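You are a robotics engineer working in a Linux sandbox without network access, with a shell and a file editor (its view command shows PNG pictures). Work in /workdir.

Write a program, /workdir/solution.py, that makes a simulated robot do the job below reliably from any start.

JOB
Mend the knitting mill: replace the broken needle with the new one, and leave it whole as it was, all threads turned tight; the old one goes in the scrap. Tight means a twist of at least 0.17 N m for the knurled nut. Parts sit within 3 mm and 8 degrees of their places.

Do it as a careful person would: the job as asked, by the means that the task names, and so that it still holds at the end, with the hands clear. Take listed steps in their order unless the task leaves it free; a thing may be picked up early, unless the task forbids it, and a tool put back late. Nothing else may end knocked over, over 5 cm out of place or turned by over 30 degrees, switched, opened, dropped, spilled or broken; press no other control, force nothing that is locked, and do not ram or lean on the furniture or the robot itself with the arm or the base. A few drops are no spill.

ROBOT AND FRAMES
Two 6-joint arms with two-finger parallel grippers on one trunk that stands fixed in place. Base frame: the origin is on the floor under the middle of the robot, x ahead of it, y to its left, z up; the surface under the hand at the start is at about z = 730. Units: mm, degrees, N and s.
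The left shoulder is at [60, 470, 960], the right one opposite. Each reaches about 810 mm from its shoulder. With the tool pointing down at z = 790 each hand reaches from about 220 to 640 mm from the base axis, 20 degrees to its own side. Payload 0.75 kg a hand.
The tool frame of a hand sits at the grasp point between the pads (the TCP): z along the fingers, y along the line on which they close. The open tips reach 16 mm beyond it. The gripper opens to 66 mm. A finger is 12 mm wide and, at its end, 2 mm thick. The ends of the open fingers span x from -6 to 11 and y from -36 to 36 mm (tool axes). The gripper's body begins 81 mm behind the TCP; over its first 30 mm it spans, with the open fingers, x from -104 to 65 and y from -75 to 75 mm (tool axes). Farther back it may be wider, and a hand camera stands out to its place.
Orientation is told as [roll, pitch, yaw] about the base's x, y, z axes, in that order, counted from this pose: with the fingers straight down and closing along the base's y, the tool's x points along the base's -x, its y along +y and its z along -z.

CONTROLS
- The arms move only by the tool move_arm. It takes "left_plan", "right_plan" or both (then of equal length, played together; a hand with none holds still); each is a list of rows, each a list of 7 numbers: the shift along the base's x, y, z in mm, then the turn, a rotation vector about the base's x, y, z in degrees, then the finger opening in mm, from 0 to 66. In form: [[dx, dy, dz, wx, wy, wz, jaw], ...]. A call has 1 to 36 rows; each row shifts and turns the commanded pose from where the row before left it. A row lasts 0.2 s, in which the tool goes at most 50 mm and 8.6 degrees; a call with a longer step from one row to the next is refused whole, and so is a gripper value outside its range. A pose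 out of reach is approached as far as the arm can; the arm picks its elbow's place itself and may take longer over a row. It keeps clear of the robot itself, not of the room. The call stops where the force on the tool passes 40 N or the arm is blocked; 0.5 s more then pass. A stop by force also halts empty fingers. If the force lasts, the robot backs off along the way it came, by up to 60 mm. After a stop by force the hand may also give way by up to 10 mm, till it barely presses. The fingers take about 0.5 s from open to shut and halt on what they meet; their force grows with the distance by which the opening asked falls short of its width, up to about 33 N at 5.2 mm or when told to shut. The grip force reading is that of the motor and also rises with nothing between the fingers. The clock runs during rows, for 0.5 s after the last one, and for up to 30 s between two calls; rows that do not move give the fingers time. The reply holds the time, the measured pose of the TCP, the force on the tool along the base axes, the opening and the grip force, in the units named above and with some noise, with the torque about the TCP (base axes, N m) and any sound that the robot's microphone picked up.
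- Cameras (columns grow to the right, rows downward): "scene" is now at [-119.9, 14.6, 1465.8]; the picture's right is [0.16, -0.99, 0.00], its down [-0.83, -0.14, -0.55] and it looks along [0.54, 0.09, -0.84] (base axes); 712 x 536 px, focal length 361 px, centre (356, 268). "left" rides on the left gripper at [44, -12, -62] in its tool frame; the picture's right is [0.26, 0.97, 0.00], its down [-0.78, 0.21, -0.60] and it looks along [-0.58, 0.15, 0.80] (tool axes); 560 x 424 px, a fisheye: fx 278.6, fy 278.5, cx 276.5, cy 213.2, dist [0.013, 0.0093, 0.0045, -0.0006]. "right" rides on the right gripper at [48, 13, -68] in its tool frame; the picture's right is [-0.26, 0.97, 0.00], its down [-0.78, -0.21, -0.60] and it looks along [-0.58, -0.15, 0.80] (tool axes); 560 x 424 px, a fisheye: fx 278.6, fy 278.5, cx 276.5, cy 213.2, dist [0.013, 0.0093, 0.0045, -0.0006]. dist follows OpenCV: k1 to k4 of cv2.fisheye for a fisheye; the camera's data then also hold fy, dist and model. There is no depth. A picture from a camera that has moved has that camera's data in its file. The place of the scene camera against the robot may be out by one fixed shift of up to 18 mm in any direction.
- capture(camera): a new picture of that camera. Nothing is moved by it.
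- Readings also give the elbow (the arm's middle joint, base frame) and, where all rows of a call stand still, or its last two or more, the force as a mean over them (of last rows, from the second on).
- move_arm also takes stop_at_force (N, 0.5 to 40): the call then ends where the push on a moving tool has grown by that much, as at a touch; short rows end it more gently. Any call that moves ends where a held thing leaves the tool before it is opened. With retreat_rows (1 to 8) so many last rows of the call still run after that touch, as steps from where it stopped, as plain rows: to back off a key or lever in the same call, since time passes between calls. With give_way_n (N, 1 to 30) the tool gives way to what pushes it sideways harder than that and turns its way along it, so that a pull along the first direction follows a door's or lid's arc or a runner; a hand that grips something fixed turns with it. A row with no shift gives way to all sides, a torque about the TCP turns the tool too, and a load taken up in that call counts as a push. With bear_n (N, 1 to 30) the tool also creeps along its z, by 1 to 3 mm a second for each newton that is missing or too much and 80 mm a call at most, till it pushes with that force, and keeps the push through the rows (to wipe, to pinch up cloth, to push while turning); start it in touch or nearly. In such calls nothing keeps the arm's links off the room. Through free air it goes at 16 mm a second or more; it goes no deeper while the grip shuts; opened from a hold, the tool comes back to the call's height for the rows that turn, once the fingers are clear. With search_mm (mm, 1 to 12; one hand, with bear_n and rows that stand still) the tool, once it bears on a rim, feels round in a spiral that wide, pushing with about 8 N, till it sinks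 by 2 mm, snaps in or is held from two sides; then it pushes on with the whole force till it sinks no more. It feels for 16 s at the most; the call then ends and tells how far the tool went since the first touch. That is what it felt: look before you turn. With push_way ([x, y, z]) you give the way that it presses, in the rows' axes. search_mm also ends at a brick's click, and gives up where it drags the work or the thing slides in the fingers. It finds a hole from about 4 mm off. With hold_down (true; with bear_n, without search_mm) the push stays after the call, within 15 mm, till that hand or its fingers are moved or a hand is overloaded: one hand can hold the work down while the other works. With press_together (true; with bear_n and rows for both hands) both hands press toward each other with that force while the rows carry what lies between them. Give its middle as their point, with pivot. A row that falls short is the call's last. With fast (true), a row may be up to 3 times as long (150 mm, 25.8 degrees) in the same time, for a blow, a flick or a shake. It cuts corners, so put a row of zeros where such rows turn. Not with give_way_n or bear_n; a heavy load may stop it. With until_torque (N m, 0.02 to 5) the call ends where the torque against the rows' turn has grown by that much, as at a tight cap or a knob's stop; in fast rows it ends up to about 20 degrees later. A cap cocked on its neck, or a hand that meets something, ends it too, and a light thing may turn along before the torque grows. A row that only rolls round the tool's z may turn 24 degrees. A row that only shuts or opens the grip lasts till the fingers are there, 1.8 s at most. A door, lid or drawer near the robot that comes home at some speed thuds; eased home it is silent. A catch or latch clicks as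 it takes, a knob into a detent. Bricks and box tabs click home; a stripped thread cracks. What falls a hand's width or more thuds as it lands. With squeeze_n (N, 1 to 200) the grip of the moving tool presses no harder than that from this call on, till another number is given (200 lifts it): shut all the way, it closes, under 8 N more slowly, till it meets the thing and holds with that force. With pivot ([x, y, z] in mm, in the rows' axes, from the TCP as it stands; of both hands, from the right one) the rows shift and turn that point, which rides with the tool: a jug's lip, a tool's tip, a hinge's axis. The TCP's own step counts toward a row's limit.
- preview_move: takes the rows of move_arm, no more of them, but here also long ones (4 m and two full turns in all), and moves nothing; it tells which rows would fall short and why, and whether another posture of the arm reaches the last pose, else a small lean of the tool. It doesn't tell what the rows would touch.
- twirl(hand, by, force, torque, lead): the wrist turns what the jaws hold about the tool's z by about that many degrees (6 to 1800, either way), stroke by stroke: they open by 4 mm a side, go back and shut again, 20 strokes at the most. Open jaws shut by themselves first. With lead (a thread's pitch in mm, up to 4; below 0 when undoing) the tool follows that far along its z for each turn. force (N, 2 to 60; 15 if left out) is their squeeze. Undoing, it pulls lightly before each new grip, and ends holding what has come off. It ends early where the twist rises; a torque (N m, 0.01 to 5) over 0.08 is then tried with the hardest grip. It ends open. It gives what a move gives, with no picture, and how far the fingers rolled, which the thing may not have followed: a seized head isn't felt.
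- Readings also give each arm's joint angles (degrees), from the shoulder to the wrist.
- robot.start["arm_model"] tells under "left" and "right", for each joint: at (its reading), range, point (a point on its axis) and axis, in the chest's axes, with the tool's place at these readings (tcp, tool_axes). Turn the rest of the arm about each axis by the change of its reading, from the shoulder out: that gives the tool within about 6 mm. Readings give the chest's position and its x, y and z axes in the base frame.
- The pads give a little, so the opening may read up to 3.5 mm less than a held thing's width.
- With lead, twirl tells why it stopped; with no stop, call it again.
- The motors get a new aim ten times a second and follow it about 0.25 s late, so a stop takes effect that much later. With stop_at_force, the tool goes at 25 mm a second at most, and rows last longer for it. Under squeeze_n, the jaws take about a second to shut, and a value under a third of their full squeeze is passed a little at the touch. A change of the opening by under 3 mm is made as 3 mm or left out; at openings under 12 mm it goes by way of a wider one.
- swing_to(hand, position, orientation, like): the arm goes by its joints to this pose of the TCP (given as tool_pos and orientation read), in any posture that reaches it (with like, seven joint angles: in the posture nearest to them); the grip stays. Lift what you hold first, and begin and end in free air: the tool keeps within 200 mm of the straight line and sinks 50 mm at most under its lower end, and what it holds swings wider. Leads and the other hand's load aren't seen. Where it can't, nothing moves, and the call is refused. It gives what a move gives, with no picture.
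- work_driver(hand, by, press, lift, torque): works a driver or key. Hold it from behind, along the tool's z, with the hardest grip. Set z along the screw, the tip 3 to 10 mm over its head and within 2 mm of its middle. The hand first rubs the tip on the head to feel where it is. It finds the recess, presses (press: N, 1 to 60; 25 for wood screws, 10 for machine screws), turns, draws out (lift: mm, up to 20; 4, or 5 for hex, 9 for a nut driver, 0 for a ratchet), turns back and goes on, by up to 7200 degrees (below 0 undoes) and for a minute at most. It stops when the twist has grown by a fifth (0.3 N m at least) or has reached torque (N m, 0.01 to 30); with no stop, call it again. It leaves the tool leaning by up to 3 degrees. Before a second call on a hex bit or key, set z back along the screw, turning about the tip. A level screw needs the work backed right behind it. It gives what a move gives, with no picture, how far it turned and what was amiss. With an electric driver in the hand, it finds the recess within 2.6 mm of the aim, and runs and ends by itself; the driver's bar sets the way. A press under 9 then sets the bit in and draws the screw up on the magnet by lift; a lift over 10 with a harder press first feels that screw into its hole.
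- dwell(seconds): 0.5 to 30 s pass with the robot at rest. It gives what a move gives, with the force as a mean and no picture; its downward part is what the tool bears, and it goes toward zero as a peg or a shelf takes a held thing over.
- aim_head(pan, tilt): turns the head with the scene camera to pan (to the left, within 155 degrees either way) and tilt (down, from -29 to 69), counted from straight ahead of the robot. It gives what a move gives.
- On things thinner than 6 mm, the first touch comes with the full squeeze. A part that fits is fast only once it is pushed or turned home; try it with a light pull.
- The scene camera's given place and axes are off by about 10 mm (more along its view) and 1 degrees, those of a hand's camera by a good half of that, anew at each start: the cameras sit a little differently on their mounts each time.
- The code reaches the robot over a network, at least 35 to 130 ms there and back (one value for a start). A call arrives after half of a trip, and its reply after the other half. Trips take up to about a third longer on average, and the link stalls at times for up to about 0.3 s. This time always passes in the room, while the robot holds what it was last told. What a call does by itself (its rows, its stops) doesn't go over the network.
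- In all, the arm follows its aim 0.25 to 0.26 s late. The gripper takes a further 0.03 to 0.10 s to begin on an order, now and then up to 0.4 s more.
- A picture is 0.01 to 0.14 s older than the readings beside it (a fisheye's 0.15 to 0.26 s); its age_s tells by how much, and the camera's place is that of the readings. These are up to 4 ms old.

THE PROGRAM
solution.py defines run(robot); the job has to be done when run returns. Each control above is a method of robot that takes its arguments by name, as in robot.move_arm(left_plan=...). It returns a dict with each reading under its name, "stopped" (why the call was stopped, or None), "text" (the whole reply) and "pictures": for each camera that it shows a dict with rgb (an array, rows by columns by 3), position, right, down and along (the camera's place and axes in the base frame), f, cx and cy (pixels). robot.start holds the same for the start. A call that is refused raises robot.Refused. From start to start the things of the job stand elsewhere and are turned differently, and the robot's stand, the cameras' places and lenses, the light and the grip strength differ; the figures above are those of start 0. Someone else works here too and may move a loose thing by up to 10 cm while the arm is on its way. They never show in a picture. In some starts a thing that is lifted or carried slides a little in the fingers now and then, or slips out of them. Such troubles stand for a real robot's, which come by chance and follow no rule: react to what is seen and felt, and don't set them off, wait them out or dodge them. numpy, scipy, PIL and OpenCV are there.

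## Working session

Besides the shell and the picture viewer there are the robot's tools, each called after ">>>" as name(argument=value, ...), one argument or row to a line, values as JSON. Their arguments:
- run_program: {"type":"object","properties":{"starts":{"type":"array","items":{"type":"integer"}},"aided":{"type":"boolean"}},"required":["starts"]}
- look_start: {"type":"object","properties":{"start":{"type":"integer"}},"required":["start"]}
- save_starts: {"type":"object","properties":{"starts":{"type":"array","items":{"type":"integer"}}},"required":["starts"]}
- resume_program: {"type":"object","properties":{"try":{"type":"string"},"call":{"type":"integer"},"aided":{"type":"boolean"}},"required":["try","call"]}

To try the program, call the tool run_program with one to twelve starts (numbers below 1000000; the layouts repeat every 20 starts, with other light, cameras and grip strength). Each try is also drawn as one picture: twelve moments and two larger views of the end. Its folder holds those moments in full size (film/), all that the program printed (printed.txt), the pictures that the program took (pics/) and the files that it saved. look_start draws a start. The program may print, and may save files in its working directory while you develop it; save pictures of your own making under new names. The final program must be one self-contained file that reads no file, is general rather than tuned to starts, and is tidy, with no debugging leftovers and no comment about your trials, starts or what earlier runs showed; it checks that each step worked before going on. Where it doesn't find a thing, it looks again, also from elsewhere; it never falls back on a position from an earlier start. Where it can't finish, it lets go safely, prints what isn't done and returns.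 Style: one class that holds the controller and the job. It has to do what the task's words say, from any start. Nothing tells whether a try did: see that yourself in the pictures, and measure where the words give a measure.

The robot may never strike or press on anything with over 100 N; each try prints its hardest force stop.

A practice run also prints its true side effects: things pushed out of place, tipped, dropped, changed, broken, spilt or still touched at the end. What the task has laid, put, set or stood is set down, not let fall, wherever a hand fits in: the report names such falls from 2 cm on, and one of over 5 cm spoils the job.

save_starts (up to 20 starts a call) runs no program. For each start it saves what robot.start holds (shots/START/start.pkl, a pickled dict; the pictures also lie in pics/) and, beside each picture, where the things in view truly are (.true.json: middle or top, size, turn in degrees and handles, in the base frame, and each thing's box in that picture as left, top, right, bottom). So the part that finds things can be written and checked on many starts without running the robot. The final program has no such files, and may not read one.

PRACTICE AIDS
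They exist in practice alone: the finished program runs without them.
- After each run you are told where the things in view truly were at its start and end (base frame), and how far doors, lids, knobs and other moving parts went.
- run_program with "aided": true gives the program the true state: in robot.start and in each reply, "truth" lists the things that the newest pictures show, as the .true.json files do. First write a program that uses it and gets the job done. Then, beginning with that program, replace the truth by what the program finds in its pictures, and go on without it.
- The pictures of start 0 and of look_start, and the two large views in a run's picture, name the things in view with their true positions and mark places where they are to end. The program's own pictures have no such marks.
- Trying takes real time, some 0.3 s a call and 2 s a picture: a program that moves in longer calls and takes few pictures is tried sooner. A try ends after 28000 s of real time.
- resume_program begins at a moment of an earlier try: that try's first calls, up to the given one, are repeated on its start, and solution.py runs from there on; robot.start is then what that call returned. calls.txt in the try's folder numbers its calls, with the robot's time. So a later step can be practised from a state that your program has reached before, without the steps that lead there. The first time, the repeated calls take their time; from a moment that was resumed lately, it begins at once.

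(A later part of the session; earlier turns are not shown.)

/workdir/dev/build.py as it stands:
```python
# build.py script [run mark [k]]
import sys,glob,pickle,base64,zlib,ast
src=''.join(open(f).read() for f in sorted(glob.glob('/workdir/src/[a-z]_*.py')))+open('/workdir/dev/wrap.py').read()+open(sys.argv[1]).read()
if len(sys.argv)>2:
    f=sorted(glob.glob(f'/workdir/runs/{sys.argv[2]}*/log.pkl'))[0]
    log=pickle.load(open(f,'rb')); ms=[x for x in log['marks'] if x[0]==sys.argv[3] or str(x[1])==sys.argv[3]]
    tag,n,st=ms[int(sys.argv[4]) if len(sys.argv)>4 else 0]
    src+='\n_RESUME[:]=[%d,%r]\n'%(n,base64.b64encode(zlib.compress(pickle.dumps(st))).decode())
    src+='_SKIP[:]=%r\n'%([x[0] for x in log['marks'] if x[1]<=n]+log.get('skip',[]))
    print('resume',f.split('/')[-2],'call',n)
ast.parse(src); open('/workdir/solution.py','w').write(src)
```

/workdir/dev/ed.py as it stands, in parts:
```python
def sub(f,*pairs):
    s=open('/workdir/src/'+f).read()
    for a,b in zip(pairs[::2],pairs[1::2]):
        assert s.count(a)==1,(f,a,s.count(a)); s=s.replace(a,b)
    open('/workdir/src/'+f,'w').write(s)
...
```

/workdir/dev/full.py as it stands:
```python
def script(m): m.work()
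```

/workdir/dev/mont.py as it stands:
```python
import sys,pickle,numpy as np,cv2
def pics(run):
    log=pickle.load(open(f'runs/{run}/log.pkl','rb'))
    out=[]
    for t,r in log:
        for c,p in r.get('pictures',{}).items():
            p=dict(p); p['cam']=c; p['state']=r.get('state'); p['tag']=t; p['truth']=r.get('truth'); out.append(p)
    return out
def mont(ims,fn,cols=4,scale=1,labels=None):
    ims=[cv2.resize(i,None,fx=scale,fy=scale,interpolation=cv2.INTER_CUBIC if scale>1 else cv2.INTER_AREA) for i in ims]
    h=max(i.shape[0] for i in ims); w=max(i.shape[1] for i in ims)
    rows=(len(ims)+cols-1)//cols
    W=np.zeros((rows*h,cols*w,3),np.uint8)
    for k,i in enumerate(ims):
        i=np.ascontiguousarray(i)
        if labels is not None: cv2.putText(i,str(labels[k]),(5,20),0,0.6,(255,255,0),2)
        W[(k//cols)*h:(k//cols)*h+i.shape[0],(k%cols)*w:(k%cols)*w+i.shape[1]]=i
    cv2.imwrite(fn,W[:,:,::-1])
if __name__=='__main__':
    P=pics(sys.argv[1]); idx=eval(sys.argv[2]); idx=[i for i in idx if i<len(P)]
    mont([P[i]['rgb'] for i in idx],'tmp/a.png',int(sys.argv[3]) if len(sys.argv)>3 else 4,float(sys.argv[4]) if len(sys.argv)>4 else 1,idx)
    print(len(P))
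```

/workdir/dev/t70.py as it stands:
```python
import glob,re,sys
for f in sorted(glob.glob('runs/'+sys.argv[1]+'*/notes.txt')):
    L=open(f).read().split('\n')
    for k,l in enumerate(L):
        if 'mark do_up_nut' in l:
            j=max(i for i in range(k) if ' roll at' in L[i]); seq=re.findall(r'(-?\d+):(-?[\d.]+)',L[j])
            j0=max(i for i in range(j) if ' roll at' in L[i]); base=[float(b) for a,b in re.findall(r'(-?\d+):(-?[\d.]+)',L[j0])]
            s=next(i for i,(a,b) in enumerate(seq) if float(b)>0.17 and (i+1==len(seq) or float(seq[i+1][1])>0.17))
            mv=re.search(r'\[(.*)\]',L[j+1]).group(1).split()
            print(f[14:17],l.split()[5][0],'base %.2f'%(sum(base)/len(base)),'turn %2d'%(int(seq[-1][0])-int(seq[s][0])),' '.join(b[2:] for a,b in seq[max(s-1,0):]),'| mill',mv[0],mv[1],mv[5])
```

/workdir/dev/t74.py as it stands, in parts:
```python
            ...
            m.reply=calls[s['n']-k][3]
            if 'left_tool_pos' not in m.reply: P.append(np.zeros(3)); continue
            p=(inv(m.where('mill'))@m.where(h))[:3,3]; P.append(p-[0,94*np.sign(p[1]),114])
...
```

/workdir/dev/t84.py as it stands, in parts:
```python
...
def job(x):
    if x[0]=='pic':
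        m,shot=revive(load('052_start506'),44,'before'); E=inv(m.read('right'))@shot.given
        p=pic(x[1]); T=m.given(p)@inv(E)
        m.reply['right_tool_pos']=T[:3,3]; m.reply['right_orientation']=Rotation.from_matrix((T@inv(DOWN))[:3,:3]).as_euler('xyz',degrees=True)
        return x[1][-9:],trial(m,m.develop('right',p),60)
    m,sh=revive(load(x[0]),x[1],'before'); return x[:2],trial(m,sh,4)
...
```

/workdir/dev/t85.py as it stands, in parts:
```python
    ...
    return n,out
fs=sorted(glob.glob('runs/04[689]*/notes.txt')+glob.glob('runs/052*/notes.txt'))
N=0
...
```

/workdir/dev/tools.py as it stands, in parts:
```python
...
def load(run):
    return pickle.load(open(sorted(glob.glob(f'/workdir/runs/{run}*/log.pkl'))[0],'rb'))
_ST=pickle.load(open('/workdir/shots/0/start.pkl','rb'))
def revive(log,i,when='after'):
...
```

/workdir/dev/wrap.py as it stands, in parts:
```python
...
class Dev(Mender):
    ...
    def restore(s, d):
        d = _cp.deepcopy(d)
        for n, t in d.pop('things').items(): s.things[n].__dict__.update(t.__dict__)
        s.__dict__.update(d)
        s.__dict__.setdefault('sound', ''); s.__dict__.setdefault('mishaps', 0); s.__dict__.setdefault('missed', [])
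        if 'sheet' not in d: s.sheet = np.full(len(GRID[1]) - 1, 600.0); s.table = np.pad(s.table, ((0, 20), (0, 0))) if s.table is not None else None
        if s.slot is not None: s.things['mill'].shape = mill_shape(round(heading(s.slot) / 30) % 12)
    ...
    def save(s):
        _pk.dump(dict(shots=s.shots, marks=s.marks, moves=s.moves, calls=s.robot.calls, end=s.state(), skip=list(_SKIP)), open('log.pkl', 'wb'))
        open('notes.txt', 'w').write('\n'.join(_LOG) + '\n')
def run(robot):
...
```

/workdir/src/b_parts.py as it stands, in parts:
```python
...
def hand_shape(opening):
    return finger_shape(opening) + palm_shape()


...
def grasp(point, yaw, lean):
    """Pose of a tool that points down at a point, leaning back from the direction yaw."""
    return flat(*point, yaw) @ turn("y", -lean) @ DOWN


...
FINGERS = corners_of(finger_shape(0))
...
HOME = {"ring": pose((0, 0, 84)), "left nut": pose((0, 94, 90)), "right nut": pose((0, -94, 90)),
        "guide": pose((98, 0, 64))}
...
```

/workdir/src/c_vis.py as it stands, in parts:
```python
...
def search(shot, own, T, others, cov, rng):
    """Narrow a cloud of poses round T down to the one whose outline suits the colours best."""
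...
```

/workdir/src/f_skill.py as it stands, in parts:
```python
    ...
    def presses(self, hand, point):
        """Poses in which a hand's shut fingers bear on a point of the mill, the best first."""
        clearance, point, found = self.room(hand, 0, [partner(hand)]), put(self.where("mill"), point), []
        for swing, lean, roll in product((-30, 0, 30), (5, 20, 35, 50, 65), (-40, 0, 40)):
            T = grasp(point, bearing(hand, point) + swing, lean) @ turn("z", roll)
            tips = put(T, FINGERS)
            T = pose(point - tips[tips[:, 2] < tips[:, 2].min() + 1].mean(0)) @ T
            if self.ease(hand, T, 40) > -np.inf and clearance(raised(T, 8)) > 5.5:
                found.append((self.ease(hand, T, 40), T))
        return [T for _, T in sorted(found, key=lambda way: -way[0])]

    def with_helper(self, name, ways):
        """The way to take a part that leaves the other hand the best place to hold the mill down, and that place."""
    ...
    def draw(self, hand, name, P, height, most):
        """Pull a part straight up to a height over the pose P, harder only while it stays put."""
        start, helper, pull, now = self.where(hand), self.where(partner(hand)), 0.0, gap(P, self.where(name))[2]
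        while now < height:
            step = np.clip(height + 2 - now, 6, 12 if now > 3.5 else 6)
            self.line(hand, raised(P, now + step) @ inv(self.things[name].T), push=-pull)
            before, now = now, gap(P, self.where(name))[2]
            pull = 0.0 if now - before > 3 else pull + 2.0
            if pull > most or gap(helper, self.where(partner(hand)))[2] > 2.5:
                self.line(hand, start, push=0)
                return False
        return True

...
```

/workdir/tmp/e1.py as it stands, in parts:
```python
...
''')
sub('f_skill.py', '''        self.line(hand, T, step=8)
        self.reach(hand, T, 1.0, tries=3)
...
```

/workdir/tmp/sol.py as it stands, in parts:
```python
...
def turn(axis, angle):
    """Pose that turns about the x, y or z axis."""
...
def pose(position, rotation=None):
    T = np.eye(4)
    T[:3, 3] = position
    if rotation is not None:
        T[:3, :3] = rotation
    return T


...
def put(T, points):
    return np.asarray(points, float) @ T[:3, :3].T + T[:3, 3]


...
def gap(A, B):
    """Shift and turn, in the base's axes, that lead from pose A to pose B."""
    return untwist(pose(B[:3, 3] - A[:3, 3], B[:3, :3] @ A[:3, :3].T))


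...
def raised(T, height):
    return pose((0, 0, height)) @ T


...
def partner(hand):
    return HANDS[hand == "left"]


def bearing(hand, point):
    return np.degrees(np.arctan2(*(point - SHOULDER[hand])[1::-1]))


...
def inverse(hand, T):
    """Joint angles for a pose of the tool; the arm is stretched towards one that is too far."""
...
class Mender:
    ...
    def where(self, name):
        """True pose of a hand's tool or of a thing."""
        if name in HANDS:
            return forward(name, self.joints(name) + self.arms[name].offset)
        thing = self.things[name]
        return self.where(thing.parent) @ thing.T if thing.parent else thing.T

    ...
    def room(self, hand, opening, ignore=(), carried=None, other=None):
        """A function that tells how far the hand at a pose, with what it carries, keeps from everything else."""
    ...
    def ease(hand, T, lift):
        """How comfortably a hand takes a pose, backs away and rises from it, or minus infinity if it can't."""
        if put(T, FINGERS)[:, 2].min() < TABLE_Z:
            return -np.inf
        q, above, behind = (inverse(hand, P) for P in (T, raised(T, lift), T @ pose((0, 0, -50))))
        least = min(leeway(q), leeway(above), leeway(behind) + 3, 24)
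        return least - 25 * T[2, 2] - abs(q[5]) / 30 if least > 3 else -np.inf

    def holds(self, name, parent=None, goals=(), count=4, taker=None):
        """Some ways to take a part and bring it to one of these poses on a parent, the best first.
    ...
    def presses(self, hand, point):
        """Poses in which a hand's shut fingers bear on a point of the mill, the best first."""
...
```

```bash
cd /workdir && cat > dev/t88.py <<'EOF'
import sys; sys.path.insert(0,'dev')
from tools import *
log=load('053_start466')
for n,name,kw,r in log['calls']:
    if 35<=n<=53 or 84<=n<=90 or 175<=n<=181 or 211<=n<=217: print(n,r['left_tool_pos'],r['left_contact_force'],'|',r['right_tool_pos'],r['right_contact_force'], (r['stopped'] or '')[:330] if n in (52,180) else '')
m=Dev(Record(start=pickle.load(open('/workdir/shots/0/start.pkl','rb')),Refused=Exception)); m.restore([x for x in log['marks'] if x[0].startswith('survey')][0][2])
name='guide'; seats=[HOME[name] @ turn("z", a) for a in (90, -90)]
ways=m.holds(name,'mill',seats,12); body=hand_shape(28)
for hand,pts in (('left',[(a,69,90) for a in (20,58,65,72,78,85,92,98,105)]+[(90,94,110),(40,74,111.5)]),('right',[(a,69,90) for a in (-30,-45,-60,-75,-90,-105)]+[(-90,94,110)])):
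  for a,r,z in pts:
    Ts=m.presses(hand,put(turn('z',a),(r,0,z))); out=[]
    for way in ways:
        if way.hand==hand: continue
        tool=m.where(name)@way.G; swept=[(body,T) for T in (tool,raised(tool,40),tool@pose((0,0,-45)))]
        cl=m.room(hand,0,[*m.things,way.hand],other=swept); out.append(round(max([cl(T) for T in Ts],default=-99)))
    print(hand,a,r,len(Ts),out)
EOF
timeout 550 python dev/t88.py
```

```text
35 [343.9, 19.2, 839.6] [0.9, -1.1, 19.7] | [471.2, -12.5, 851.2] [-0.8, 1.7, -2.0] 
36 [343.9, 19.2, 839.6] [2.2, -0.7, 19.9] | [471.0, -13.9, 851.4] [1.9, 1.3, -4.7] 
37 [343.9, 19.3, 839.6] [2.1, -0.4, 21.3] | [471.0, -13.9, 851.4] [-0.7, 1.5, -8.9] 
38 [343.8, 19.3, 839.5] [-0.3, -0.2, 22.0] | [470.9, -13.5, 851.6] [-4.1, -3.2, -12.9] 
39 [343.2, 19.9, 839.9] [-2.0, 2.0, 23.5] | [470.1, -11.4, 853.5] [-5.7, -2.4, -21.1] 
40 [343.7, 20.2, 839.8] [1.1, -1.5, 20.8] | [470.9, -12.3, 851.6] [6.5, 10.9, -7.3] 
41 [343.9, 20.2, 839.8] [8.7, -11.8, 27.3] | [471.0, -12.3, 851.6] [6.2, 11.2, -6.6] 
42 [343.9, 20.4, 839.7] [7.8, -12.6, 26.3] | [470.6, -14.2, 851.9] [1.7, 2.9, -12.4] 
43 [343.7, 20.6, 839.6] [6.1, -8.3, 29.6] | [470.3, -13.3, 852.5] [1.5, 0.5, -14.1] 
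44 [343.7, 20.8, 839.3] [6.2, -8.5, 28.5] | [470.5, -12.1, 852.3] [16.1, 27.5, -15.2] 
45 [343.7, 20.8, 839.3] [5.8, -7.1, 28.8] | [470.5, -11.9, 852.4] [5.6, 11.6, -19.9] 
46 [343.4, 21.2, 839.3] [2.9, -5.3, 30.8] | [469.8, -11.5, 853.2] [3.0, 11.6, -22.5] 
47 [343.3, 21.2, 839.4] [7.4, -9.5, 28.3] | [470.6, -12.1, 852.3] [2.0, 3.1, -5.8] 
48 [343.4, 21.3, 839.4] [8.5, -8.2, 32.7] | [470.6, -12.1, 852.2] [3.3, 3.9, -6.2] 
49 [343.3, 21.3, 839.4] [8.8, -8.4, 33.4] | [470.5, -13.1, 852.3] [4.3, 3.4, -11.4] 
50 [343.6, 21.6, 839.2] [7.6, -7.8, 33.4] | [470.4, -12.9, 852.4] [3.7, 2.7, -15.4] 
51 [343.5, 22.0, 839.1] [5.5, -7.0, 35.8] | [470.0, -12.8, 852.8] [0.0, -1.8, -18.8] 
52 [344.6, 22.6, 842.0] [-1.9, 5.1, 1.4] | [469.6, -12.6, 853.9] [3.0, 5.9, -0.6] stopped in row 3 (left hand): the force on the tool passed its limit at 48 N (the readings are from after the stop); the commanded pose is now the measured one
53 [344.5, 22.6, 841.9] [-3.2, 6.1, 1.5] | [469.9, -11.8, 852.9] [7.6, 12.4, -11.4] 
84 [343.7, 19.7, 839.6] [8.8, -14.8, 26.7] | [471.3, -10.1, 851.7] [7.6, 14.7, -2.3] 
85 [343.5, 19.8, 839.7] [10.1, -13.7, 26.9] | [471.1, -10.4, 851.9] [9.6, 17.4, -8.1] 
86 [343.5, 20.6, 839.4] [7.6, -11.1, 28.0] | [470.1, -10.8, 852.6] [-3.8, -5.3, -14.9] 
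87 [343.3, 21.0, 839.4] [6.4, -10.4, 27.7] | [469.8, -10.4, 853.1] [-4.5, -4.8, -17.5] 
88 [342.4, 21.9, 839.1] [3.4, -6.1, 29.9] | [469.2, -7.9, 854.7] [-1.3, 5.2, -18.4] 
89 [342.3, 22.2, 839.1] [2.2, -4.4, 31.5] | [468.5, -7.2, 855.5] [4.9, 16.3, -20.6] 
90 [342.5, 22.3, 839.4] [5.1, -7.3, 28.0] | [470.1, -8.5, 853.4] [7.9, 12.9, -4.2] 
175 [336.5, 24.5, 839.8] [-0.7, 4.8, 37.4] | [469.4, -5.6, 849.3] [10.3, 15.1, -6.2] 
176 [336.6, 24.4, 839.8] [-0.6, 6.5, 35.3] | [469.2, -7.4, 849.7] [4.6, 5.9, -11.3] 
177 [338.6, 25.4, 841.9] [-0.4, 1.0, 0.5] | [469.2, -6.8, 849.9] [3.7, 4.5, -0.2] 
178 [337.8, 25.0, 841.9] [-1.1, 4.2, 1.1] | [468.1, -4.1, 851.9] [11.3, 19.7, -19.9] 
179 [337.7, 25.0, 841.9] [-0.9, 4.8, 2.8] | [469.6, -3.7, 853.5] [7.5, 17.6, -22.2] 
180 [337.6, 24.2, 842.5] [2.1, -0.2, 0.5] | [473.4, -1.0, 862.4] [4.9, 8.8, 0.0] stopped in row 3 (right hand): the arm was blocked; the commanded pose is now the measured one
181 [337.2, 24.0, 842.4] [-0.6, 1.3, 0.3] | [473.9, -3.5, 861.1] [12.8, 14.9, -6.7] 
211 [354.9, 21.1, 839.4] [3.7, 3.4, 28.9] | [482.5, -2.1, 850.6] [13.7, 22.2, -4.8] 
212 [354.8, 21.1, 839.4] [4.1, 3.7, 27.4] | [482.9, -3.3, 850.7] [3.7, 4.3, -11.3] 
213 [354.8, 21.2, 839.4] [2.7, 4.5, 28.1] | [482.7, -3.3, 850.9] [2.6, 2.8, -13.6] 
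214 [354.6, 21.7, 839.5] [0.3, 4.7, 31.3] | [481.9, -3.1, 851.7] [-4.7, -6.6, -19.1] 
215 [354.4, 21.8, 839.5] [-1.1, 6.6, 31.8] | [481.8, -2.2, 852.3] [-1.0, 5.8, -21.1] 
216 [353.6, 21.8, 839.5] [0.8, 1.8, 29.6] | [484.4, 0.9, 858.0] [-1.1, 5.6, -20.2] 
217 [353.5, 21.6, 839.6] [2.0, 1.7, 28.5] | [484.1, -2.0, 872.1] [9.3, 15.4, -5.8] 
left 20 69 0 [-99, -99, -99, -99, -99, -99]
left 58 69 1 [4, 9, 3, 10, 3, 10]
left 65 69 10 [8, 13, 10, 14, 11, 14]
left 72 69 15 [5, 6, 11, 5, 12, 5]
left 78 69 8 [-16, -17, -13, -17, -10, -16]
left 85 69 0 [-99, -99, -99, -99, -99, -99]
left 92 69 0 [-99, -99, -99, -99, -99, -99]
left 98 69 11 [23, 23, 23, 33, 23, 27]
left 105 69 23 [32, 36, 28, 51, 23, 30]
left 90 94 36 [43, 44, 41, 51, 32, 53]
left 40 74 34 [12, 14, 9, 17, 7, 18]
right -30 69 3 [-20, -20]
right -45 69 13 [-8, -8]
right -60 69 7 [-5, -5]
right -75 69 11 [-20, -19]
right -90 69 0 [-99, -99]
right -105 69 17 [0, -7]
right -90 94 30 [42, 32]
```

```bash
cd /workdir && cat > dev/t89.py <<'EOF'
import sys; sys.path.insert(0,'dev')
from tools import *
import re
for f in sorted(glob.glob('runs/0[45]*/notes.txt')):
    s=int(re.search(r'start(\d+)',f)[1])
    if s%20 not in (6,7,16): continue
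    log=pickle.load(open(f.replace('notes.txt','log.pkl'),'rb')); ms=[x for x in log['marks'] if x[0].startswith('survey')]
    if not ms: continue
    m=Dev(Record(start=pickle.load(open('/workdir/shots/0/start.pkl','rb')),Refused=Exception)); m.restore(ms[0][2])
    name='guide'; seats=[HOME[name] @ turn("z", a) for a in (90, -90)]
    ways=[w for w in m.holds(name,'mill',seats,12) if w.hand=='right']; body=hand_shape(28); hand='left'
    print(s,[round(w.merit) for w in ways],end=' ')
    for a in (58,65,72):
        Ts=m.presses(hand,put(turn('z',a),(69,0,90))); out=[]
        for way in ways:
            tool=m.where(name)@way.G; swept=[(body,T) for T in (tool,raised(tool,40),tool@pose((0,0,-45)))]
            cl=m.room(hand,0,[*m.things,way.hand],other=swept); out.append(round(max([cl(T) for T in Ts],default=-99)))
        print(a,out,end=' ')
    print(flush=True)
EOF
timeout 550 python dev/t89.py; grep -h "short by" runs/0[2-5]*/notes.txt | cut -c1-260 | sed 's/.*row/row/' | sed 's/[0-9.]\+/N/g' | sort | uniq -c | sort -rn | head -5
```

```text
406 [56, 55, 54, 53, 51, 51] 58 [4, 9, 3, 10, 3, 10] 65 [8, 13, 10, 14, 11, 14] 72 [5, 6, 11, 5, 12, 5] 
407 [65, 64, 63, 62, 62, 60, 59, 57, 57, 54] 58 [9, 10, 4, 10, 10, 3, 10, 9, 3, 7] 65 [13, 13, 8, 13, 13, 10, 11, 9, 11, 12] 72 [6, 5, 5, 5, 5, 11, 5, 7, 12, 7] 
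416 [66, 65, 64, 64, 63, 62, 60, 60, 57, 57] 58 [28, 29, 28, 28, 28, 28, 26, 28, 21, 28] 65 [10, 10, 10, 10, 8, 10, 10, 8, 10, 10] 72 [2, 2, 2, 2, 3, 2, 10, 7, 12, 6] 
426 [55, 55, 54, 53, 51, 50] 58 [4, 9, 3, 10, 3, 10] 65 [8, 13, 10, 14, 11, 14] 72 [5, 6, 11, 5, 12, 5] 
427 [65, 64, 63, 62, 62, 60, 59, 57, 57, 54] 58 [9, 10, 5, 10, 10, 2, 10, 9, 2, 7] 65 [13, 14, 8, 14, 14, 10, 11, 9, 11, 13] 72 [6, 5, 6, 5, 6, 11, 6, 7, 12, 7] 
436 [66, 65, 64, 64, 63, 62, 60, 60, 57, 57] 58 [28, 29, 28, 28, 28, 28, 26, 28, 21, 28] 65 [10, 10, 10, 10, 8, 10, 10, 8, 10, 10] 72 [2, 2, 2, 2, 3, 2, 10, 7, 12, 6] 
446 [55, 55, 54, 53, 51, 51] 58 [4, 9, 3, 10, 3, 10] 65 [8, 13, 10, 13, 11, 13] 72 [5, 6, 11, 5, 12, 5] 
447 [65, 64, 63, 63, 62, 60, 60, 58, 57, 55] 58 [9, 10, 5, 10, 10, 2, 10, 9, 2, 7] 65 [13, 14, 8, 14, 14, 10, 11, 9, 11, 13] 72 [6, 5, 6, 5, 6, 11, 6, 7, 12, 7] 
506 [56, 55, 54, 53, 51, 51] 58 [4, 9, 3, 10, 3, 10] 65 [8, 13, 10, 14, 11, 14] 72 [5, 6, 11, 5, 12, 5] 
466 [55, 55, 54, 53, 51, 51] 58 [4, 9, 3, 10, 3, 10] 65 [8, 13, 10, 14, 11, 14] 72 [5, 6, 11, 5, 12, 5] 
     37 row N: the arm would meet the robot's body; short by N mm and N degrees)"]
      4 row N: joint N at its end (N is at the shoulder); short by N mm and N degrees)']
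```

```bash
cd /workdir && cat > dev/t90.py <<'EOF'
import sys; sys.path.insert(0,'dev')
from tools import *
for run in ('053_start466','052_start447','049_start436'):
    log=load(run); m=Dev(Record(start=pickle.load(open('/workdir/shots/0/start.pkl','rb')),Refused=Exception)); m.restore([x for x in log['marks'] if x[0].startswith('survey')][0][2])
    name='guide'; seats=[HOME[name] @ turn("z", a) for a in (90, -90)]
    ways=[w for w in m.holds(name,'mill',seats,12) if w.hand=='right'][:4]; body=hand_shape(28); hand='left'
    cls=[]
    for way in ways:
        tool=m.where(name)@way.G; cls.append(m.room(hand,0,[*m.things,way.hand],other=[(body,T) for T in (tool,raised(tool,40),tool@pose((0,0,-45)))]))
    clearance=m.room(hand,0,['right'])
    for a in (60,65):
        point=put(m.where('mill'),put(turn('z',a),(69,0,90))); out=[]
        for swing,lean,roll in product((-60,-30,0,30),(5,20,35,50,65),(-60,-40,-20,0,20,40,60)):
            T=grasp(point,bearing(hand,point)+swing,lean)@turn('z',roll); tips=put(T,FINGERS)
            T=pose(point-tips[tips[:,2]<tips[:,2].min()+1].mean(0))@T; e=m.ease(hand,T,40)
            if e>-np.inf and clearance(raised(T,8))>5.5:
                c=max(cl(T) for cl in cls)
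                if c>16: out.append((round(e),swing,lean,roll,round(c)))
        print(run,a,sorted(out)[::-1][:8],flush=True)
EOF
timeout 550 python dev/t90.py
```

```text
053_start466 60 [(11, -30, 65, 20, 29)]
053_start466 65 [(37, -30, 50, -60, 16), (24, -60, 65, 20, 29), (24, -60, 65, 0, 19), (24, -60, 65, -20, 22)]
052_start447 60 [(19, -60, 65, 20, 28), (17, -30, 65, 20, 29)]
052_start447 65 [(37, -30, 50, -60, 16), (19, -60, 65, 20, 29)]
049_start436 60 [(25, -30, 65, 0, 30)]
049_start436 65 [(22, -60, 65, 20, 29)]
```

```bash
cd /workdir && rm -rf runs/053_*/pics && python - <<'EOF'
import sys; sys.path.insert(0,'dev')
from ed import *
sub('f_skill.py','product((-30, 0, 30), (5, 20, 35, 50, 65), (-40, 0, 40)):','product(range(-60, 61, 30), range(5, 66, 15), range(-40, 41, 20)):',
'if pull > most or gap(helper, self.where(partner(hand)))[2] > 2.5:','if pull > most or self.reply["stopped"] or gap(helper, self.where(partner(hand)))[2] > 2.5:')
EOF
cat > dev/t91.py <<'EOF'
import sys; sys.path.insert(0,'dev')
from tools import *
import re
from multiprocessing import Pool
F={}
for f in sorted(glob.glob('runs/04[689]*/notes.txt')): F[int(re.search(r'start(\d+)',f)[1])%20]=f
def job(k):
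    log=pickle.load(open(F[k].replace('notes.txt','log.pkl'),'rb')); ms=[x for x in log['marks'] if x[0].startswith('survey')]
    m=Dev(Record(start=pickle.load(open('/workdir/shots/0/start.pkl','rb')),Refused=Exception)); m.restore(ms[0][2])
    name='guide'; seats=[HOME[name] @ turn("z", a) for a in (90, -90)]; t=time.process_time()
    w,P=m.with_helper(name,m.holds(name,'mill',seats,12)); p=put(P,(3.5,0,16)); T=m.where('mill')@P; h=partner(w.hand)
    return f"{k} {h} ang {np.degrees(np.arctan2(p[1],p[0])):.0f} lean {np.degrees(np.arccos(-T[2,2])):.0f} ease {m.ease(h,T,40):.0f} q {inverse(h,T).round(0)} merit {w.merit:.0f} {time.process_time()-t:.0f}s"
for o in Pool(2).imap(job,sorted(F)): print(o,flush=True)
EOF
OMP_NUM_THREADS=1 timeout 570 python dev/t91.py
```

```text
0 right ang -43 lean 65 ease 30 q [  41.   34.  114.  117.   46. -129.] merit 64 7s
1 right ang -46 lean 65 ease 24 q [  36.   48.   83.   77.   66. -146.] merit 59 7s
2 right ang -28 lean 50 ease 35 q [  37.   34.  100.   65.   56. -142.] merit 60 7s
3 right ang -29 lean 65 ease 26 q [  35.   45.   90.   78.   66. -150.] merit 63 7s
4 left ang 65 lean 65 ease 28 q [ -53.   44.   92. -107.   39.  133.] merit 67 2s
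5 left ang 64 lean 65 ease 27 q [-37.  46.  88. -77.  67. 109.] merit 67 3s
6 left ang 66 lean 65 ease 24 q [-33.  48.  84. -77.  66. 146.] merit 55 6s
7 left ang 66 lean 65 ease 19 q [-37.  53.  73. -75.  67. 140.] merit 65 2s
8 right ang -29 lean 65 ease 20 q [  36.   52.   74.   75.   67. -141.] merit 62 4s
9 right ang -45 lean 65 ease 20 q [  29.   52.   76.   75.   67. -142.] merit 49 3s
10 right ang -43 lean 65 ease 30 q [  35.   37.  108.  115.   44. -125.] merit 48 6s
11 right ang -29 lean 65 ease 23 q [  33.   43.   94.   78.   66. -153.] merit 56 7s
12 right ang -29 lean 65 ease 12 q [  45.   38.  105.  114.   43. -163.] merit 64 4s
13 right ang -29 lean 65 ease 19 q [  47.   42.   96.  110.   40. -156.] merit 67 3s
14 right ang -29 lean 65 ease 20 q [  39.   52.   74.   75.   67. -141.] merit 67 4s
15 left ang 62 lean 50 ease 35 q [-45.  35.  98. -82.  30.  90.] merit 65 4s
16 left ang 66 lean 65 ease 22 q [-37.  43.  95. -78.  66. 153.] merit 66 7s
17 left ang 62 lean 50 ease 22 q [-67.  58.  51.  -1.  20. -39.] merit 67 1s
18 right ang -29 lean 65 ease 26 q [  36.   45.   89.   77.   66. -150.] merit 64 7s
19 right ang -45 lean 65 ease 20 q [  42.   42.   95.  109.   40. -156.] merit 49 3s
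```

```bash
cd /workdir && for g in "(-30, 0, 30), (5, 20, 35, 50, 65), (-40, 0, 40)" "(-60, -30, 0, 30), (5, 20, 35, 50, 65), (-40, 0, 20, 40)"; do sed -i "s/for swing, lean, roll in product(.*):/for swing, lean, roll in product($g):/" src/f_skill.py; OMP_NUM_THREADS=1 timeout 280 python dev/t91.py | sed 's/merit.*//' | tr -s ' ' > tmp/o$(echo $g | wc -c).txt; done; paste $(ls -tr tmp/o[0-9]*.txt | tail -2); grep -n "for swing, lean, roll" src/f_skill.py
```

```text
0 right ang -44 lean 65 ease 27 q [ 41. 34. 114. 117. 46. -149.] 	0 right ang -43 lean 65 ease 30 q [ 41. 34. 114. 117. 46. -129.] 
1 right ang -44 lean 65 ease 30 q [ 42. 37. 107. 115. 44. -144.] 	1 right ang -43 lean 65 ease 30 q [ 41. 37. 107. 114. 44. -124.] 
2 right ang -57 lean 50 ease 36 q [ 39. 23. 123. 101. 33. -134.] 	2 right ang -57 lean 35 ease 36 q [ 43. 21. 115. 56. 26. -67.] 
3 right ang -42 lean 50 ease 35 q [ 43. 29. 111. 92. 31. -123.] 	3 right ang -42 lean 50 ease 35 q [ 43. 29. 111. 92. 31. -123.] 
4 left ang 65 lean 65 ease 28 q [ -53. 44. 92. -107. 39. 133.] 	4 left ang 65 lean 65 ease 28 q [ -53. 44. 92. -107. 39. 133.] 
5 left ang 63 lean 35 ease 38 q [ -65. 30. 99. 45. 30. -113.] 	5 left ang 65 lean 65 ease 27 q [-37. 45. 89. -77. 66. 129.] 
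6 left ang 105 lean 50 ease 36 q [-69. 31. 108. 90. 31. -80.] 	6 left ang 66 lean 65 ease 24 q [-33. 48. 84. -77. 66. 146.] 
7 left ang 105 lean 35 ease 44 q [-67. 35. 90. 40. 33. -28.] 	7 left ang 66 lean 65 ease 19 q [-37. 53. 73. -75. 67. 140.] 
8 right ang -42 lean 50 ease 35 q [ 43. 35. 98. 82. 30. -110.] 	8 right ang -42 lean 50 ease 35 q [ 43. 35. 98. 82. 30. -110.] 
9 right ang -57 lean 50 ease 36 q [ 37. 35. 99. 83. 31. -71.] 	9 right ang -57 lean 50 ease 36 q [ 37. 35. 99. 83. 31. -71.] 
10 right ang -44 lean 65 ease 30 q [ 35. 37. 109. 115. 44. -145.] 	10 right ang -43 lean 65 ease 30 q [ 35. 37. 108. 115. 44. -125.] 
11 left ang 65 lean 65 ease 22 q [ -46. 31. 121. -119. 48. 154.] 	11 left ang 65 lean 65 ease 22 q [ -46. 31. 121. -119. 48. 154.] 
12 right ang -44 lean 65 ease 30 q [ 44. 36. 109. 115. 44. -145.] 	12 right ang -43 lean 65 ease 30 q [ 44. 37. 109. 115. 44. -125.] 
13 right ang -44 lean 65 ease 30 q [ 46. 40. 101. 112. 42. -140.] 	13 right ang -43 lean 65 ease 31 q [ 46. 40. 100. 111. 42. -119.] 
14 right ang -42 lean 50 ease 35 q [ 47. 35. 99. 83. 30. -110.] 	14 right ang -42 lean 50 ease 35 q [ 47. 35. 99. 83. 30. -110.] 
15 left ang 63 lean 35 ease 41 q [ -63. 35. 90. 40. 32. -107.] 	15 left ang 66 lean 50 ease 31 q [-40. 45. 79. -60. 59. 150.] 
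16 left ang 105 lean 35 ease 39 q [-73. 25. 108. 51. 28. -41.] 	16 left ang 66 lean 65 ease 22 q [-37. 43. 95. -78. 66. 153.] 
17 left ang 62 lean 50 ease 22 q [-67. 58. 51. -1. 20. -39.] 	17 left ang 62 lean 50 ease 22 q [-67. 58. 51. -1. 20. -39.] 
18 right ang -42 lean 50 ease 35 q [ 43. 29. 110. 92. 31. -122.] 	18 right ang -43 lean 50 ease 36 q [ 43. 29. 110. 91. 31. -102.] 
19 right ang -44 lean 65 ease 29 q [ 42. 43. 95. 109. 40. -135.] 	19 right ang -43 lean 65 ease 30 q [ 42. 43. 94. 108. 40. -115.] 
78:        for swing, lean, roll in product((-60, -30, 0, 30), (5, 20, 35, 50, 65), (-40, 0, 20, 40)):
```

```bash
cd /workdir && python dev/build.py dev/full.py
```

```text
(no output)
```

>>> run_program(
  starts=[466,467,456,465,475,462],
)

```text
start 466: the program ran to its end; ended at 989 s after 537 calls; force stops 0; side effects: none; picture: runs/054_start466/film.png
truly, at the start (base frame, mm): knitting mill middle [380.0, -39.0, 779.0], turned -81.0 degrees; needle middle [385.0, -93.0, 816.0], turned -81.0 degrees; needle middle [410.0, -81.0, 816.0], turned -51.0 degrees; needle middle [427.0, -59.0, 816.0], turned -21.0 degrees; needle middle [430.0, -31.0, 816.0], turned 9.0 degrees; needle middle [419.0, -5.0, 816.0], turned 39.0 degrees; needle middle [396.0, 11.0, 816.0], turned 69.0 degrees; needle middle [368.0, 14.0, 816.0], turned 99.0 degrees; needle middle [343.0, 3.0, 816.0], turned 129.0 degrees; needle middle [520.0, -250.0, 774.0], turned -87.0 degrees; needle middle [323.0, -47.0, 816.0], turned -171.0 degrees; needle middle [334.0, -73.0, 816.0], turned -141.0 degrees; needle middle [357.0, -90.0, 816.0], turned -111.0 degrees; needle ring middle [377.0, -39.0, 828.0], turned -81.0 degrees; yarn guide middle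 [457.0, -27.0, 825.0], turned -81.0 degrees; knurled nut middle [362.0, 54.0, 830.0], turned -81.0 degrees
truly, at the end (base frame, mm): knitting mill middle [379.0, -41.0, 779.0], turned -80.0 degrees; needle middle [385.0, -95.0, 816.0], turned -80.0 degrees; needle middle [410.0, -83.0, 816.0], turned -50.0 degrees; needle middle [426.0, -60.0, 816.0], turned -20.0 degrees; needle middle [429.0, -32.0, 816.0], turned 10.0 degrees; needle middle [417.0, -7.0, 816.0], turned 40.0 degrees; needle middle [394.0, 9.0, 816.0], turned 70.0 degrees; needle middle [366.0, 11.0, 816.0], turned 100.0 degrees; needle middle [341.0, -1.0, 816.0], turned 130.0 degrees; needle middle [325.0, -23.0, 816.0], turned 160.0 degrees; needle middle [323.0, -51.0, 816.0], turned -170.0 degrees; needle middle [334.0, -76.0, 816.0], turned -140.0 degrees; needle middle [357.0, -92.0, 816.0], turned -110.0 degrees; needle ring middle [376.0, -42.0, 828.0], turned -80.0 degrees; yarn guide middle [456.0, -28.0, 825.0], turned -80.0 degrees; knurled nut middle [359.0, 51.0, 830.0], turned 17.0 degrees
The mill is mended.

start 467: the program ran to its end; ended at 923 s after 522 calls; force stops 0; side effects: none; picture: runs/054_start467/film.png
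truly, at the start (base frame, mm): knitting mill middle [372.0, -77.0, 779.0], turned -85.0 degrees; needle middle [373.0, -132.0, 816.0], turned -85.0 degrees; needle middle [399.0, -122.0, 816.0], turned -55.0 degrees; needle middle [417.0, -100.0, 816.0], turned -25.0 degrees; needle middle [422.0, -73.0, 816.0], turned 5.0 degrees; needle middle [413.0, -47.0, 816.0], turned 35.0 degrees; needle middle [391.0, -29.0, 816.0], turned 65.0 degrees; needle middle [364.0, -24.0, 816.0], turned 95.0 degrees; needle middle [337.0, -34.0, 816.0], turned 125.0 degrees; needle middle [478.0, -307.0, 774.0], turned -95.0 degrees; needle middle [315.0, -82.0, 816.0], turned -175.0 degrees; needle middle [324.0, -109.0, 816.0], turned -145.0 degrees; needle middle [346.0, -127.0, 816.0], turned -115.0 degrees; needle ring middle [368.0, -78.0, 828.0], turned -85.0 degrees; yarn guide middle [450.0, -71.0, 825.0], turned -85.0 degrees; knurled nut middle [360.0, 16.0, 830.0], turned -85.0 degrees
truly, at the end (base frame, mm): knitting mill middle [375.0, -71.0, 779.0], turned -90.0 degrees; needle middle [399.0, -118.0, 816.0], turned -60.0 degrees; needle middle [418.0, -98.0, 816.0], turned -30.0 degrees; needle middle [425.0, -71.0, 816.0], turned 0.0 degrees; needle middle [418.0, -44.0, 816.0], turned 30.0 degrees; needle middle [398.0, -25.0, 816.0], turned 59.0 degrees; needle middle [371.0, -18.0, 816.0], turned 90.0 degrees; needle middle [344.0, -25.0, 816.0], turned 120.0 degrees; needle middle [325.0, -45.0, 816.0], turned 150.0 degrees; needle middle [318.0, -72.0, 816.0], turned -180.0 degrees; needle middle [325.0, -99.0, 816.0], turned -150.0 degrees; needle middle [345.0, -118.0, 816.0], turned -120.0 degrees; needle ring middle [371.0, -71.0, 828.0], turned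 -90.0 degrees; yarn guide middle [453.0, -71.0, 825.0], turned -90.0 degrees; knurled nut middle [371.0, 23.0, 830.0], turned -18.0 degrees; knurled nut middle [372.0, -165.0, 830.0], turned -24.0 degrees
The mill is mended.

start 456: the program ran to its end; ended at 858 s after 469 calls; force stops 0; side effects: none; picture: runs/054_start456/film.png
truly, at the start (base frame, mm): knitting mill middle [315.0, -37.0, 779.0], turned -83.0 degrees; needle middle [318.0, -91.0, 816.0], turned -83.0 degrees; needle middle [344.0, -80.0, 816.0], turned -53.0 degrees; needle middle [361.0, -58.0, 816.0], turned -23.0 degrees; needle middle [365.0, -31.0, 816.0], turned 7.0 degrees; needle middle [355.0, -5.0, 816.0], turned 37.0 degrees; needle middle [333.0, 12.0, 816.0], turned 67.0 degrees; needle middle [305.0, 16.0, 816.0], turned 97.0 degrees; needle middle [279.0, 6.0, 816.0], turned 127.0 degrees; needle middle [505.0, -306.0, 774.0], turned -108.0 degrees; needle middle [258.0, -44.0, 816.0], turned -173.0 degrees; needle middle [269.0, -70.0, 816.0], turned -143.0 degrees; needle middle [290.0, -87.0, 816.0], turned -113.0 degrees; needle ring middle [312.0, -37.0, 828.0], turned -83.0 degrees; yarn guide middle [393.0, -27.0, 825.0], turned -83.0 degrees; knurled nut middle [300.0, 56.0, 830.0], turned -83.0 degrees
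truly, at the end (base frame, mm): knitting mill middle [313.0, -37.0, 779.0], turned -83.0 degrees; needle middle [316.0, -91.0, 816.0], turned -83.0 degrees; needle middle [342.0, -80.0, 816.0], turned -53.0 degrees; needle middle [359.0, -58.0, 816.0], turned -23.0 degrees; needle middle [363.0, -31.0, 816.0], turned 7.0 degrees; needle middle [353.0, -5.0, 816.0], turned 37.0 degrees; needle middle [331.0, 12.0, 816.0], turned 67.0 degrees; needle middle [304.0, 17.0, 816.0], turned 97.0 degrees; needle middle [278.0, 6.0, 816.0], turned 127.0 degrees; needle middle [261.0, -16.0, 816.0], turned 157.0 degrees; needle middle [256.0, -44.0, 816.0], turned -173.0 degrees; needle middle [267.0, -69.0, 816.0], turned -144.0 degrees; needle middle [289.0, -87.0, 816.0], turned -113.0 degrees; needle ring middle [310.0, -37.0, 828.0], turned -83.0 degrees; yarn guide middle [391.0, -28.0, 825.0], turned -83.0 degrees; knurled nut middle [299.0, 56.0, 830.0], turned 17.0 degrees
The mill is mended.

start 465: the program ran to its end; ended at 916 s after 514 calls; force stops 0; side effects: none; picture: runs/054_start465/film.png
truly, at the start (base frame, mm): knitting mill middle [310.0, -34.0, 779.0], turned -97.0 degrees; needle middle [299.0, -87.0, 816.0], turned -97.0 degrees; needle middle [327.0, -84.0, 816.0], turned -67.0 degrees; needle middle [349.0, -67.0, 816.0], turned -37.0 degrees; needle middle [360.0, -41.0, 816.0], turned -7.0 degrees; needle middle [356.0, -13.0, 816.0], turned 23.0 degrees; needle middle [339.0, 9.0, 816.0], turned 53.0 degrees; needle middle [314.0, 20.0, 816.0], turned 83.0 degrees; needle middle [286.0, 16.0, 816.0], turned 113.0 degrees; needle middle [482.0, -296.0, 774.0], turned -83.0 degrees; needle middle [253.0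, -27.0, 816.0], turned 173.0 degrees; needle middle [257.0, -55.0, 816.0], turned -157.0 degrees; needle middle [274.0, -77.0, 816.0], turned -127.0 degrees; needle ring middle [307.0, -34.0, 828.0], turned -97.0 degrees; yarn guide middle [387.0, -44.0, 825.0], turned -97.0 degrees; knurled nut middle [319.0, 59.0, 830.0], turned -97.0 degrees
truly, at the end (base frame, mm): knitting mill middle [309.0, -36.0, 779.0], turned -102.0 degrees; needle middle [294.0, -88.0, 816.0], turned -102.0 degrees; needle middle [322.0, -87.0, 816.0], turned -72.0 degrees; needle middle [345.0, -72.0, 816.0], turned -42.0 degrees; needle middle [359.0, -47.0, 816.0], turned -12.0 degrees; needle middle [357.0, -19.0, 816.0], turned 18.0 degrees; needle middle [342.0, 4.0, 816.0], turned 48.0 degrees; needle middle [317.0, 17.0, 816.0], turned 78.0 degrees; needle middle [289.0, 16.0, 816.0], turned 108.0 degrees; needle middle [266.0, 1.0, 816.0], turned 138.0 degrees; needle middle [253.0, -24.0, 816.0], turned 168.0 degrees; needle middle [254.0, -52.0, 816.0], turned -162.0 degrees; needle middle [269.0, -75.0, 816.0], turned -132.0 degrees; needle ring middle [306.0, -35.0, 828.0], turned -102.0 degrees; yarn guide middle [385.0, -53.0, 825.0], turned -102.0 degrees; knurled nut middle [326.0, 57.0, 830.0], turned -36.0 degrees
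The mill is mended.

start 475: the program ran to its end; ended at 919 s after 512 calls; force stops 0; side effects: none; picture: runs/054_start475/film.png
truly, at the start (base frame, mm): knitting mill middle [328.0, -52.0, 779.0], turned -113.0 degrees; needle middle [304.0, -100.0, 816.0], turned -113.0 degrees; needle middle [332.0, -104.0, 816.0], turned -83.0 degrees; needle middle [358.0, -93.0, 816.0], turned -53.0 degrees; needle middle [375.0, -71.0, 816.0], turned -23.0 degrees; needle middle [379.0, -44.0, 816.0], turned 7.0 degrees; needle middle [368.0, -18.0, 816.0], turned 37.0 degrees; needle middle [346.0, -1.0, 816.0], turned 67.0 degrees; needle middle [319.0, 3.0, 816.0], turned 97.0 degrees; needle middle [484.0, -265.0, 774.0], turned -106.0 degrees; needle middle [276.0, -29.0, 816.0], turned 157.0 degrees; needle middle [272.0, -57.0, 816.0], turned -173.0 degrees; needle middle [282.0, -83.0, 816.0], turned -143.0 degrees; needle ring middle [325.0, -50.0, 828.0], turned -113.0 degrees; yarn guide middle [401.0, -82.0, 825.0], turned -113.0 degrees; knurled nut middle [362.0, 36.0, 830.0], turned -113.0 degrees
truly, at the end (base frame, mm): knitting mill middle [327.0, -51.0, 779.0], turned -116.0 degrees; needle middle [301.0, -98.0, 816.0], turned -116.0 degrees; needle middle [328.0, -103.0, 816.0], turned -86.0 degrees; needle middle [354.0, -94.0, 816.0], turned -56.0 degrees; needle middle [373.0, -73.0, 816.0], turned -26.0 degrees; needle middle [378.0, -45.0, 816.0], turned 4.0 degrees; needle middle [369.0, -19.0, 816.0], turned 34.0 degrees; needle middle [348.0, -1.0, 816.0], turned 64.0 degrees; needle middle [321.0, 4.0, 816.0], turned 94.0 degrees; needle middle [294.0, -5.0, 816.0], turned 124.0 degrees; needle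 middle [276.0, -26.0, 816.0], turned 154.0 degrees; needle middle [271.0, -53.0, 816.0], turned -176.0 degrees; needle middle [280.0, -79.0, 816.0], turned -146.0 degrees; needle ring middle [325.0, -49.0, 828.0], turned -116.0 degrees; yarn guide middle [398.0, -85.0, 825.0], turned -116.0 degrees; knurled nut middle [365.0, 35.0, 830.0], turned -14.0 degrees
The mill is mended.

start 462: the program ran to its end; ended at 945 s after 538 calls; force stops 0; side effects: none; picture: runs/054_start462/film.png
truly, at the start (base frame, mm): knitting mill middle [287.0, -87.0, 779.0], turned -39.0 degrees; needle middle [327.0, -124.0, 816.0], turned -39.0 degrees; needle middle [339.0, -98.0, 816.0], turned -9.0 degrees; needle middle [336.0, -70.0, 816.0], turned 21.0 degrees; needle middle [320.0, -48.0, 816.0], turned 51.0 degrees; needle middle [294.0, -36.0, 816.0], turned 81.0 degrees; needle middle [266.0, -39.0, 816.0], turned 111.0 degrees; needle middle [244.0, -55.0, 816.0], turned 141.0 degrees; needle middle [232.0, -80.0, 816.0], turned 171.0 degrees; needle middle [507.0, -274.0, 774.0], turned -101.0 degrees; needle middle [251.0, -131.0, 816.0], turned -129.0 degrees; needle middle [276.0, -143.0, 816.0], turned -99.0 degrees; needle middle [304.0, -140.0, 816.0], turned -69.0 degrees; needle ring middle [285.0, -89.0, 828.0], turned -39.0 degrees; yarn guide middle [337.0, -26.0, 825.0], turned -39.0 degrees; knurled nut middle [213.0, -29.0, 830.0], turned -39.0 degrees
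truly, at the end (base frame, mm): knitting mill middle [301.0, -91.0, 779.0], turned -46.0 degrees; needle middle [336.0, -133.0, 816.0], turned -46.0 degrees; needle middle [351.0, -108.0, 816.0], turned -16.0 degrees; needle middle [351.0, -81.0, 816.0], turned 14.0 degrees; needle middle [338.0, -57.0, 816.0], turned 44.0 degrees; needle middle [314.0, -42.0, 816.0], turned 74.0 degrees; needle middle [286.0, -41.0, 816.0], turned 104.0 degrees; needle middle [262.0, -55.0, 816.0], turned 134.0 degrees; needle middle [247.0, -79.0, 816.0], turned 164.0 degrees; needle middle [246.0, -107.0, 816.0], turned -166.0 degrees; needle middle [260.0, -131.0, 816.0], turned -137.0 degrees; needle middle [284.0, -145.0, 816.0], turned -107.0 degrees; needle middle [312.0, -146.0, 816.0], turned -76.0 degrees; needle ring middle [298.0, -94.0, 828.0], turned -46.0 degrees; yarn guide middle [358.0, -37.0, 825.0], turned -46.0 degrees; knurled nut middle [234.0, -26.0, 830.0], turned 52.0 degrees
do_up_nut: the left nut isn't where it was
The mill is mended.
```

```bash
cd /workdir && for s in 466 467 456 465 475 462; do echo -n "$s: "; sed -n '/mark survey/,/heard: pop/p' runs/054_start$s/notes.txt | grep "press\|draw" | sed 's/^ *[0-9]* *[0-9]* *//' | tr -s ' ' | sed 's/\] \[.*/]/; s/draw \(\S*\) \[ *\S* \S* \(\S*\).*/d\1:\2/' | tr '\n' ' '; echo; done; grep -B3 -A12 TROUBLE runs/054_start462/notes.txt | cut -c9-140 | tr -s ' '; python dev/t70.py 054; rm -rf runs/054_*/pics
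cat src/[a-z]_*.py > solution.py; python dev/unused.py; awk 'length>120' src/*.py; timeout 300 python dev/mock.py 2 | tail -3; md5sum solution.py; wc -l solution.py
```

```text
466: press left 0 [27.7 59.9 95.4] press left 8 [27.4 65. 94.4] d-0.0:0.1 d-2.0:0.3 
467: press left 0 [27.2 60.4 95.2] press left 8 [26.5 64.5 94.3] d-0.0:1.5 d-2.0:1.5 
456: press left 0 [27.5 60.7 95.2] press left 8 [27.5 62.3 94.3] d-0.0:0.2 
465: press left 0 [29.4 58.5 95.1] press left 8 [26.5 61.8 95.4] d-0.0:0.7 d-2.0:1.1 
475: press left 0 [30.4 58.6 94.2] press left 8 [26.9 67.5 93.4] d-0.0:-0.2 
462: press right 0 [ 39.4 -58.1 94. ] press right 8 [ 39.2 -58.2 93.6] d-0.0:0.5 
 == mark fit_ring ring t 531.5
 grip left left nut [ 0. 0. 24. -0. -0. -60.] [-54. 42. 86. 0. 51. -19.]
 pic 56 left left nut False 0.0 0.0 [ 0. -0. -0. -0. 0. 0.]
 TROUBLE Trouble("the left nut isn't where it was") ['do_up_nut', 'fetch', 'pick_up', 'grip', 'grip', 'close_in', 'look']
 == mark trouble t 542.2
 pic 57 scene mill True 0.86 0.81 [-0.1 0.7 0. -0.1 -0.1 0. ]
 pic 57 scene tray True 0.75 0.89 [ 0.2 -0.1 0.1 0. -0. 0. ]
 pic 57 scene stand True 0.86 1.01 [-0.7 0.1 0. 0. 0. -0. ]
 pic 58 left spot left nut False 
 pic 59 left spot left nut False 
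 pic 60 left spot left nut True [281. 153. 730. 0. 0. 5.]
 pic 61 left spot left nut True [280. 153. 730. -0. 0. -2.]
 == mark recovered t 563.5
 grip left left nut [ 0. 0. 24. -0. -0. -60.] [-55. 30. 112. -0. 38. 6.]
 pic 62 left left nut True 0.76 0.73 [ 0.2 -1. -1. 0.2 0.1 -1.7]
 draw -0.0 [ 0.4 0.9 4.1 0.4 0.1 -0.1] [0.0, -0.7, -9.5] 21.3
456 l base 0.05 turn  9 25 25 27 30 34 43 | mill -0.6 0.5 0.1
456 r base 0.05 turn  4 17 30 33 48 | mill 0.5 0.1 0.
462 l base 0.06 turn  6 14 30 30 39 38 | mill 0.5 0.3 -0.5
462 r base 0.06 turn  9 08 18 30 30 35 39 38 | mill -0.6 0. -0.1
465 l base 0.07 turn  7 09 18 26 26 39 41 | mill -0.9 -0.6 -0.7
465 r base 0.06 turn 15 13 20 27 25 27 32 28 32 38 47 | mill 0.1 -0. -0.3
466 l base 0.05 turn 11 16 31 36 32 34 35 34 | mill 0.4 -0. -0.4
466 r base 0.07 turn  7 16 34 31 35 30 42 | mill -0.8 0.8 -0.7
467 l base 0.05 turn  5 14 30 35 35 46 | mill -1.2 0.5 -0.6
467 r base 0.07 turn 19 05 28 28 17 36 34 42 | mill 0.1 0.2 -0.5
475 l base 0.05 turn  5 16 31 36 37 40 | mill 0. -0.2 -0.4
475 r base 0.03 turn  8 12 34 29 38 32 39 | mill -1.7 -0.2 -0.9
unused def run
unused def __init__
undefined set()
f47fc36c4bc292221aca611c363bf6c8  solution.py
1805 solution.pyTraceback (most recent call last):
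  File "<string>", line 76, in check_entry
  File "/workdir/tmp/sol.py", line 1375, in check_entry
    off = gap(seat, inv(mill.T) @ self.seen_from(shot, name))
                        ^^^^^^
AttributeError: 'types.SimpleNamespace' object has no attribute 'T'

During handling of the above exception, another exception occurred:

Traceback (most recent call last):
  File "/workdir/dev/mock.py", line 58, in <module>
    mock(a[0],a[1:]); print('\n'.join(l[:200] for l in tools._LOG if 'TROUBLE' in l))
    ~~~~^^^^^^^^^^^^
  File "/workdir/dev/mock.py", line 54, in mock
    m=M(Fake()); tools._LOG.clear(); t0=time.time(); m.work(); print('layout',L,'calls',m.robot.n,'cpu',round(time.time()-t0)); return m
                                                     ~~~~~~^^
  File "/workdir/tmp/sol.py", line 1791, in work
    while steps and self.attempt(*steps[0]):
                    ~~~~~~~~~~~~^^^^^^^^^^^
  File "<string>", line 95, in attempt
  File "/workdir/tmp/sol.py", line 1773, in attempt
    step(name)
    ~~~~^^^^^^
  File "<string>", line 91, in wrapped
  File "/workdir/tmp/sol.py", line 1642, in turn_guide_aside
    self.seat(way.hand, name, way.goal, 2, 5)
    ~~~~~~~~~^^^^^^^^^^^^^^^^^^^^^^^^^^^^^^^^
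  File "/workdir/tmp/sol.py", line 1389, in seat
    self.check_entry(hand, name, seat)
    ~~~~~~~~~~~~~~~~^^^^^^^^^^^^^^^^^^
  File "<string>", line 78, in check_entry
IndexError: list index out of range
```

```bash
cd /workdir && grep -n "def measure" dev/mock.py; sed -i '/def measure/s/Record(/Record(T=a[2] if len(a)>3 else None,/' dev/mock.py; timeout 300 python dev/mock.py 2 2>&1 | tail -3; rm -rf tmp/src_055; cp -r src tmp/src_055; md5sum solution.py; grep -n "open(\|pickle\|imwrite\|truth" solution.py; grep -c "print(" solution.py
```

```text
32:        def measure(s,shot,name,*a): return Record(share=1,count=30+15*s.things[name].T[0,0])
    ~~~~~~~~~~~~~~~~^^^^^^^^^^^^^^^^^^
  File "<string>", line 78, in check_entry
IndexError: list index out of range
f47fc36c4bc292221aca611c363bf6c8  solution.py
8
```

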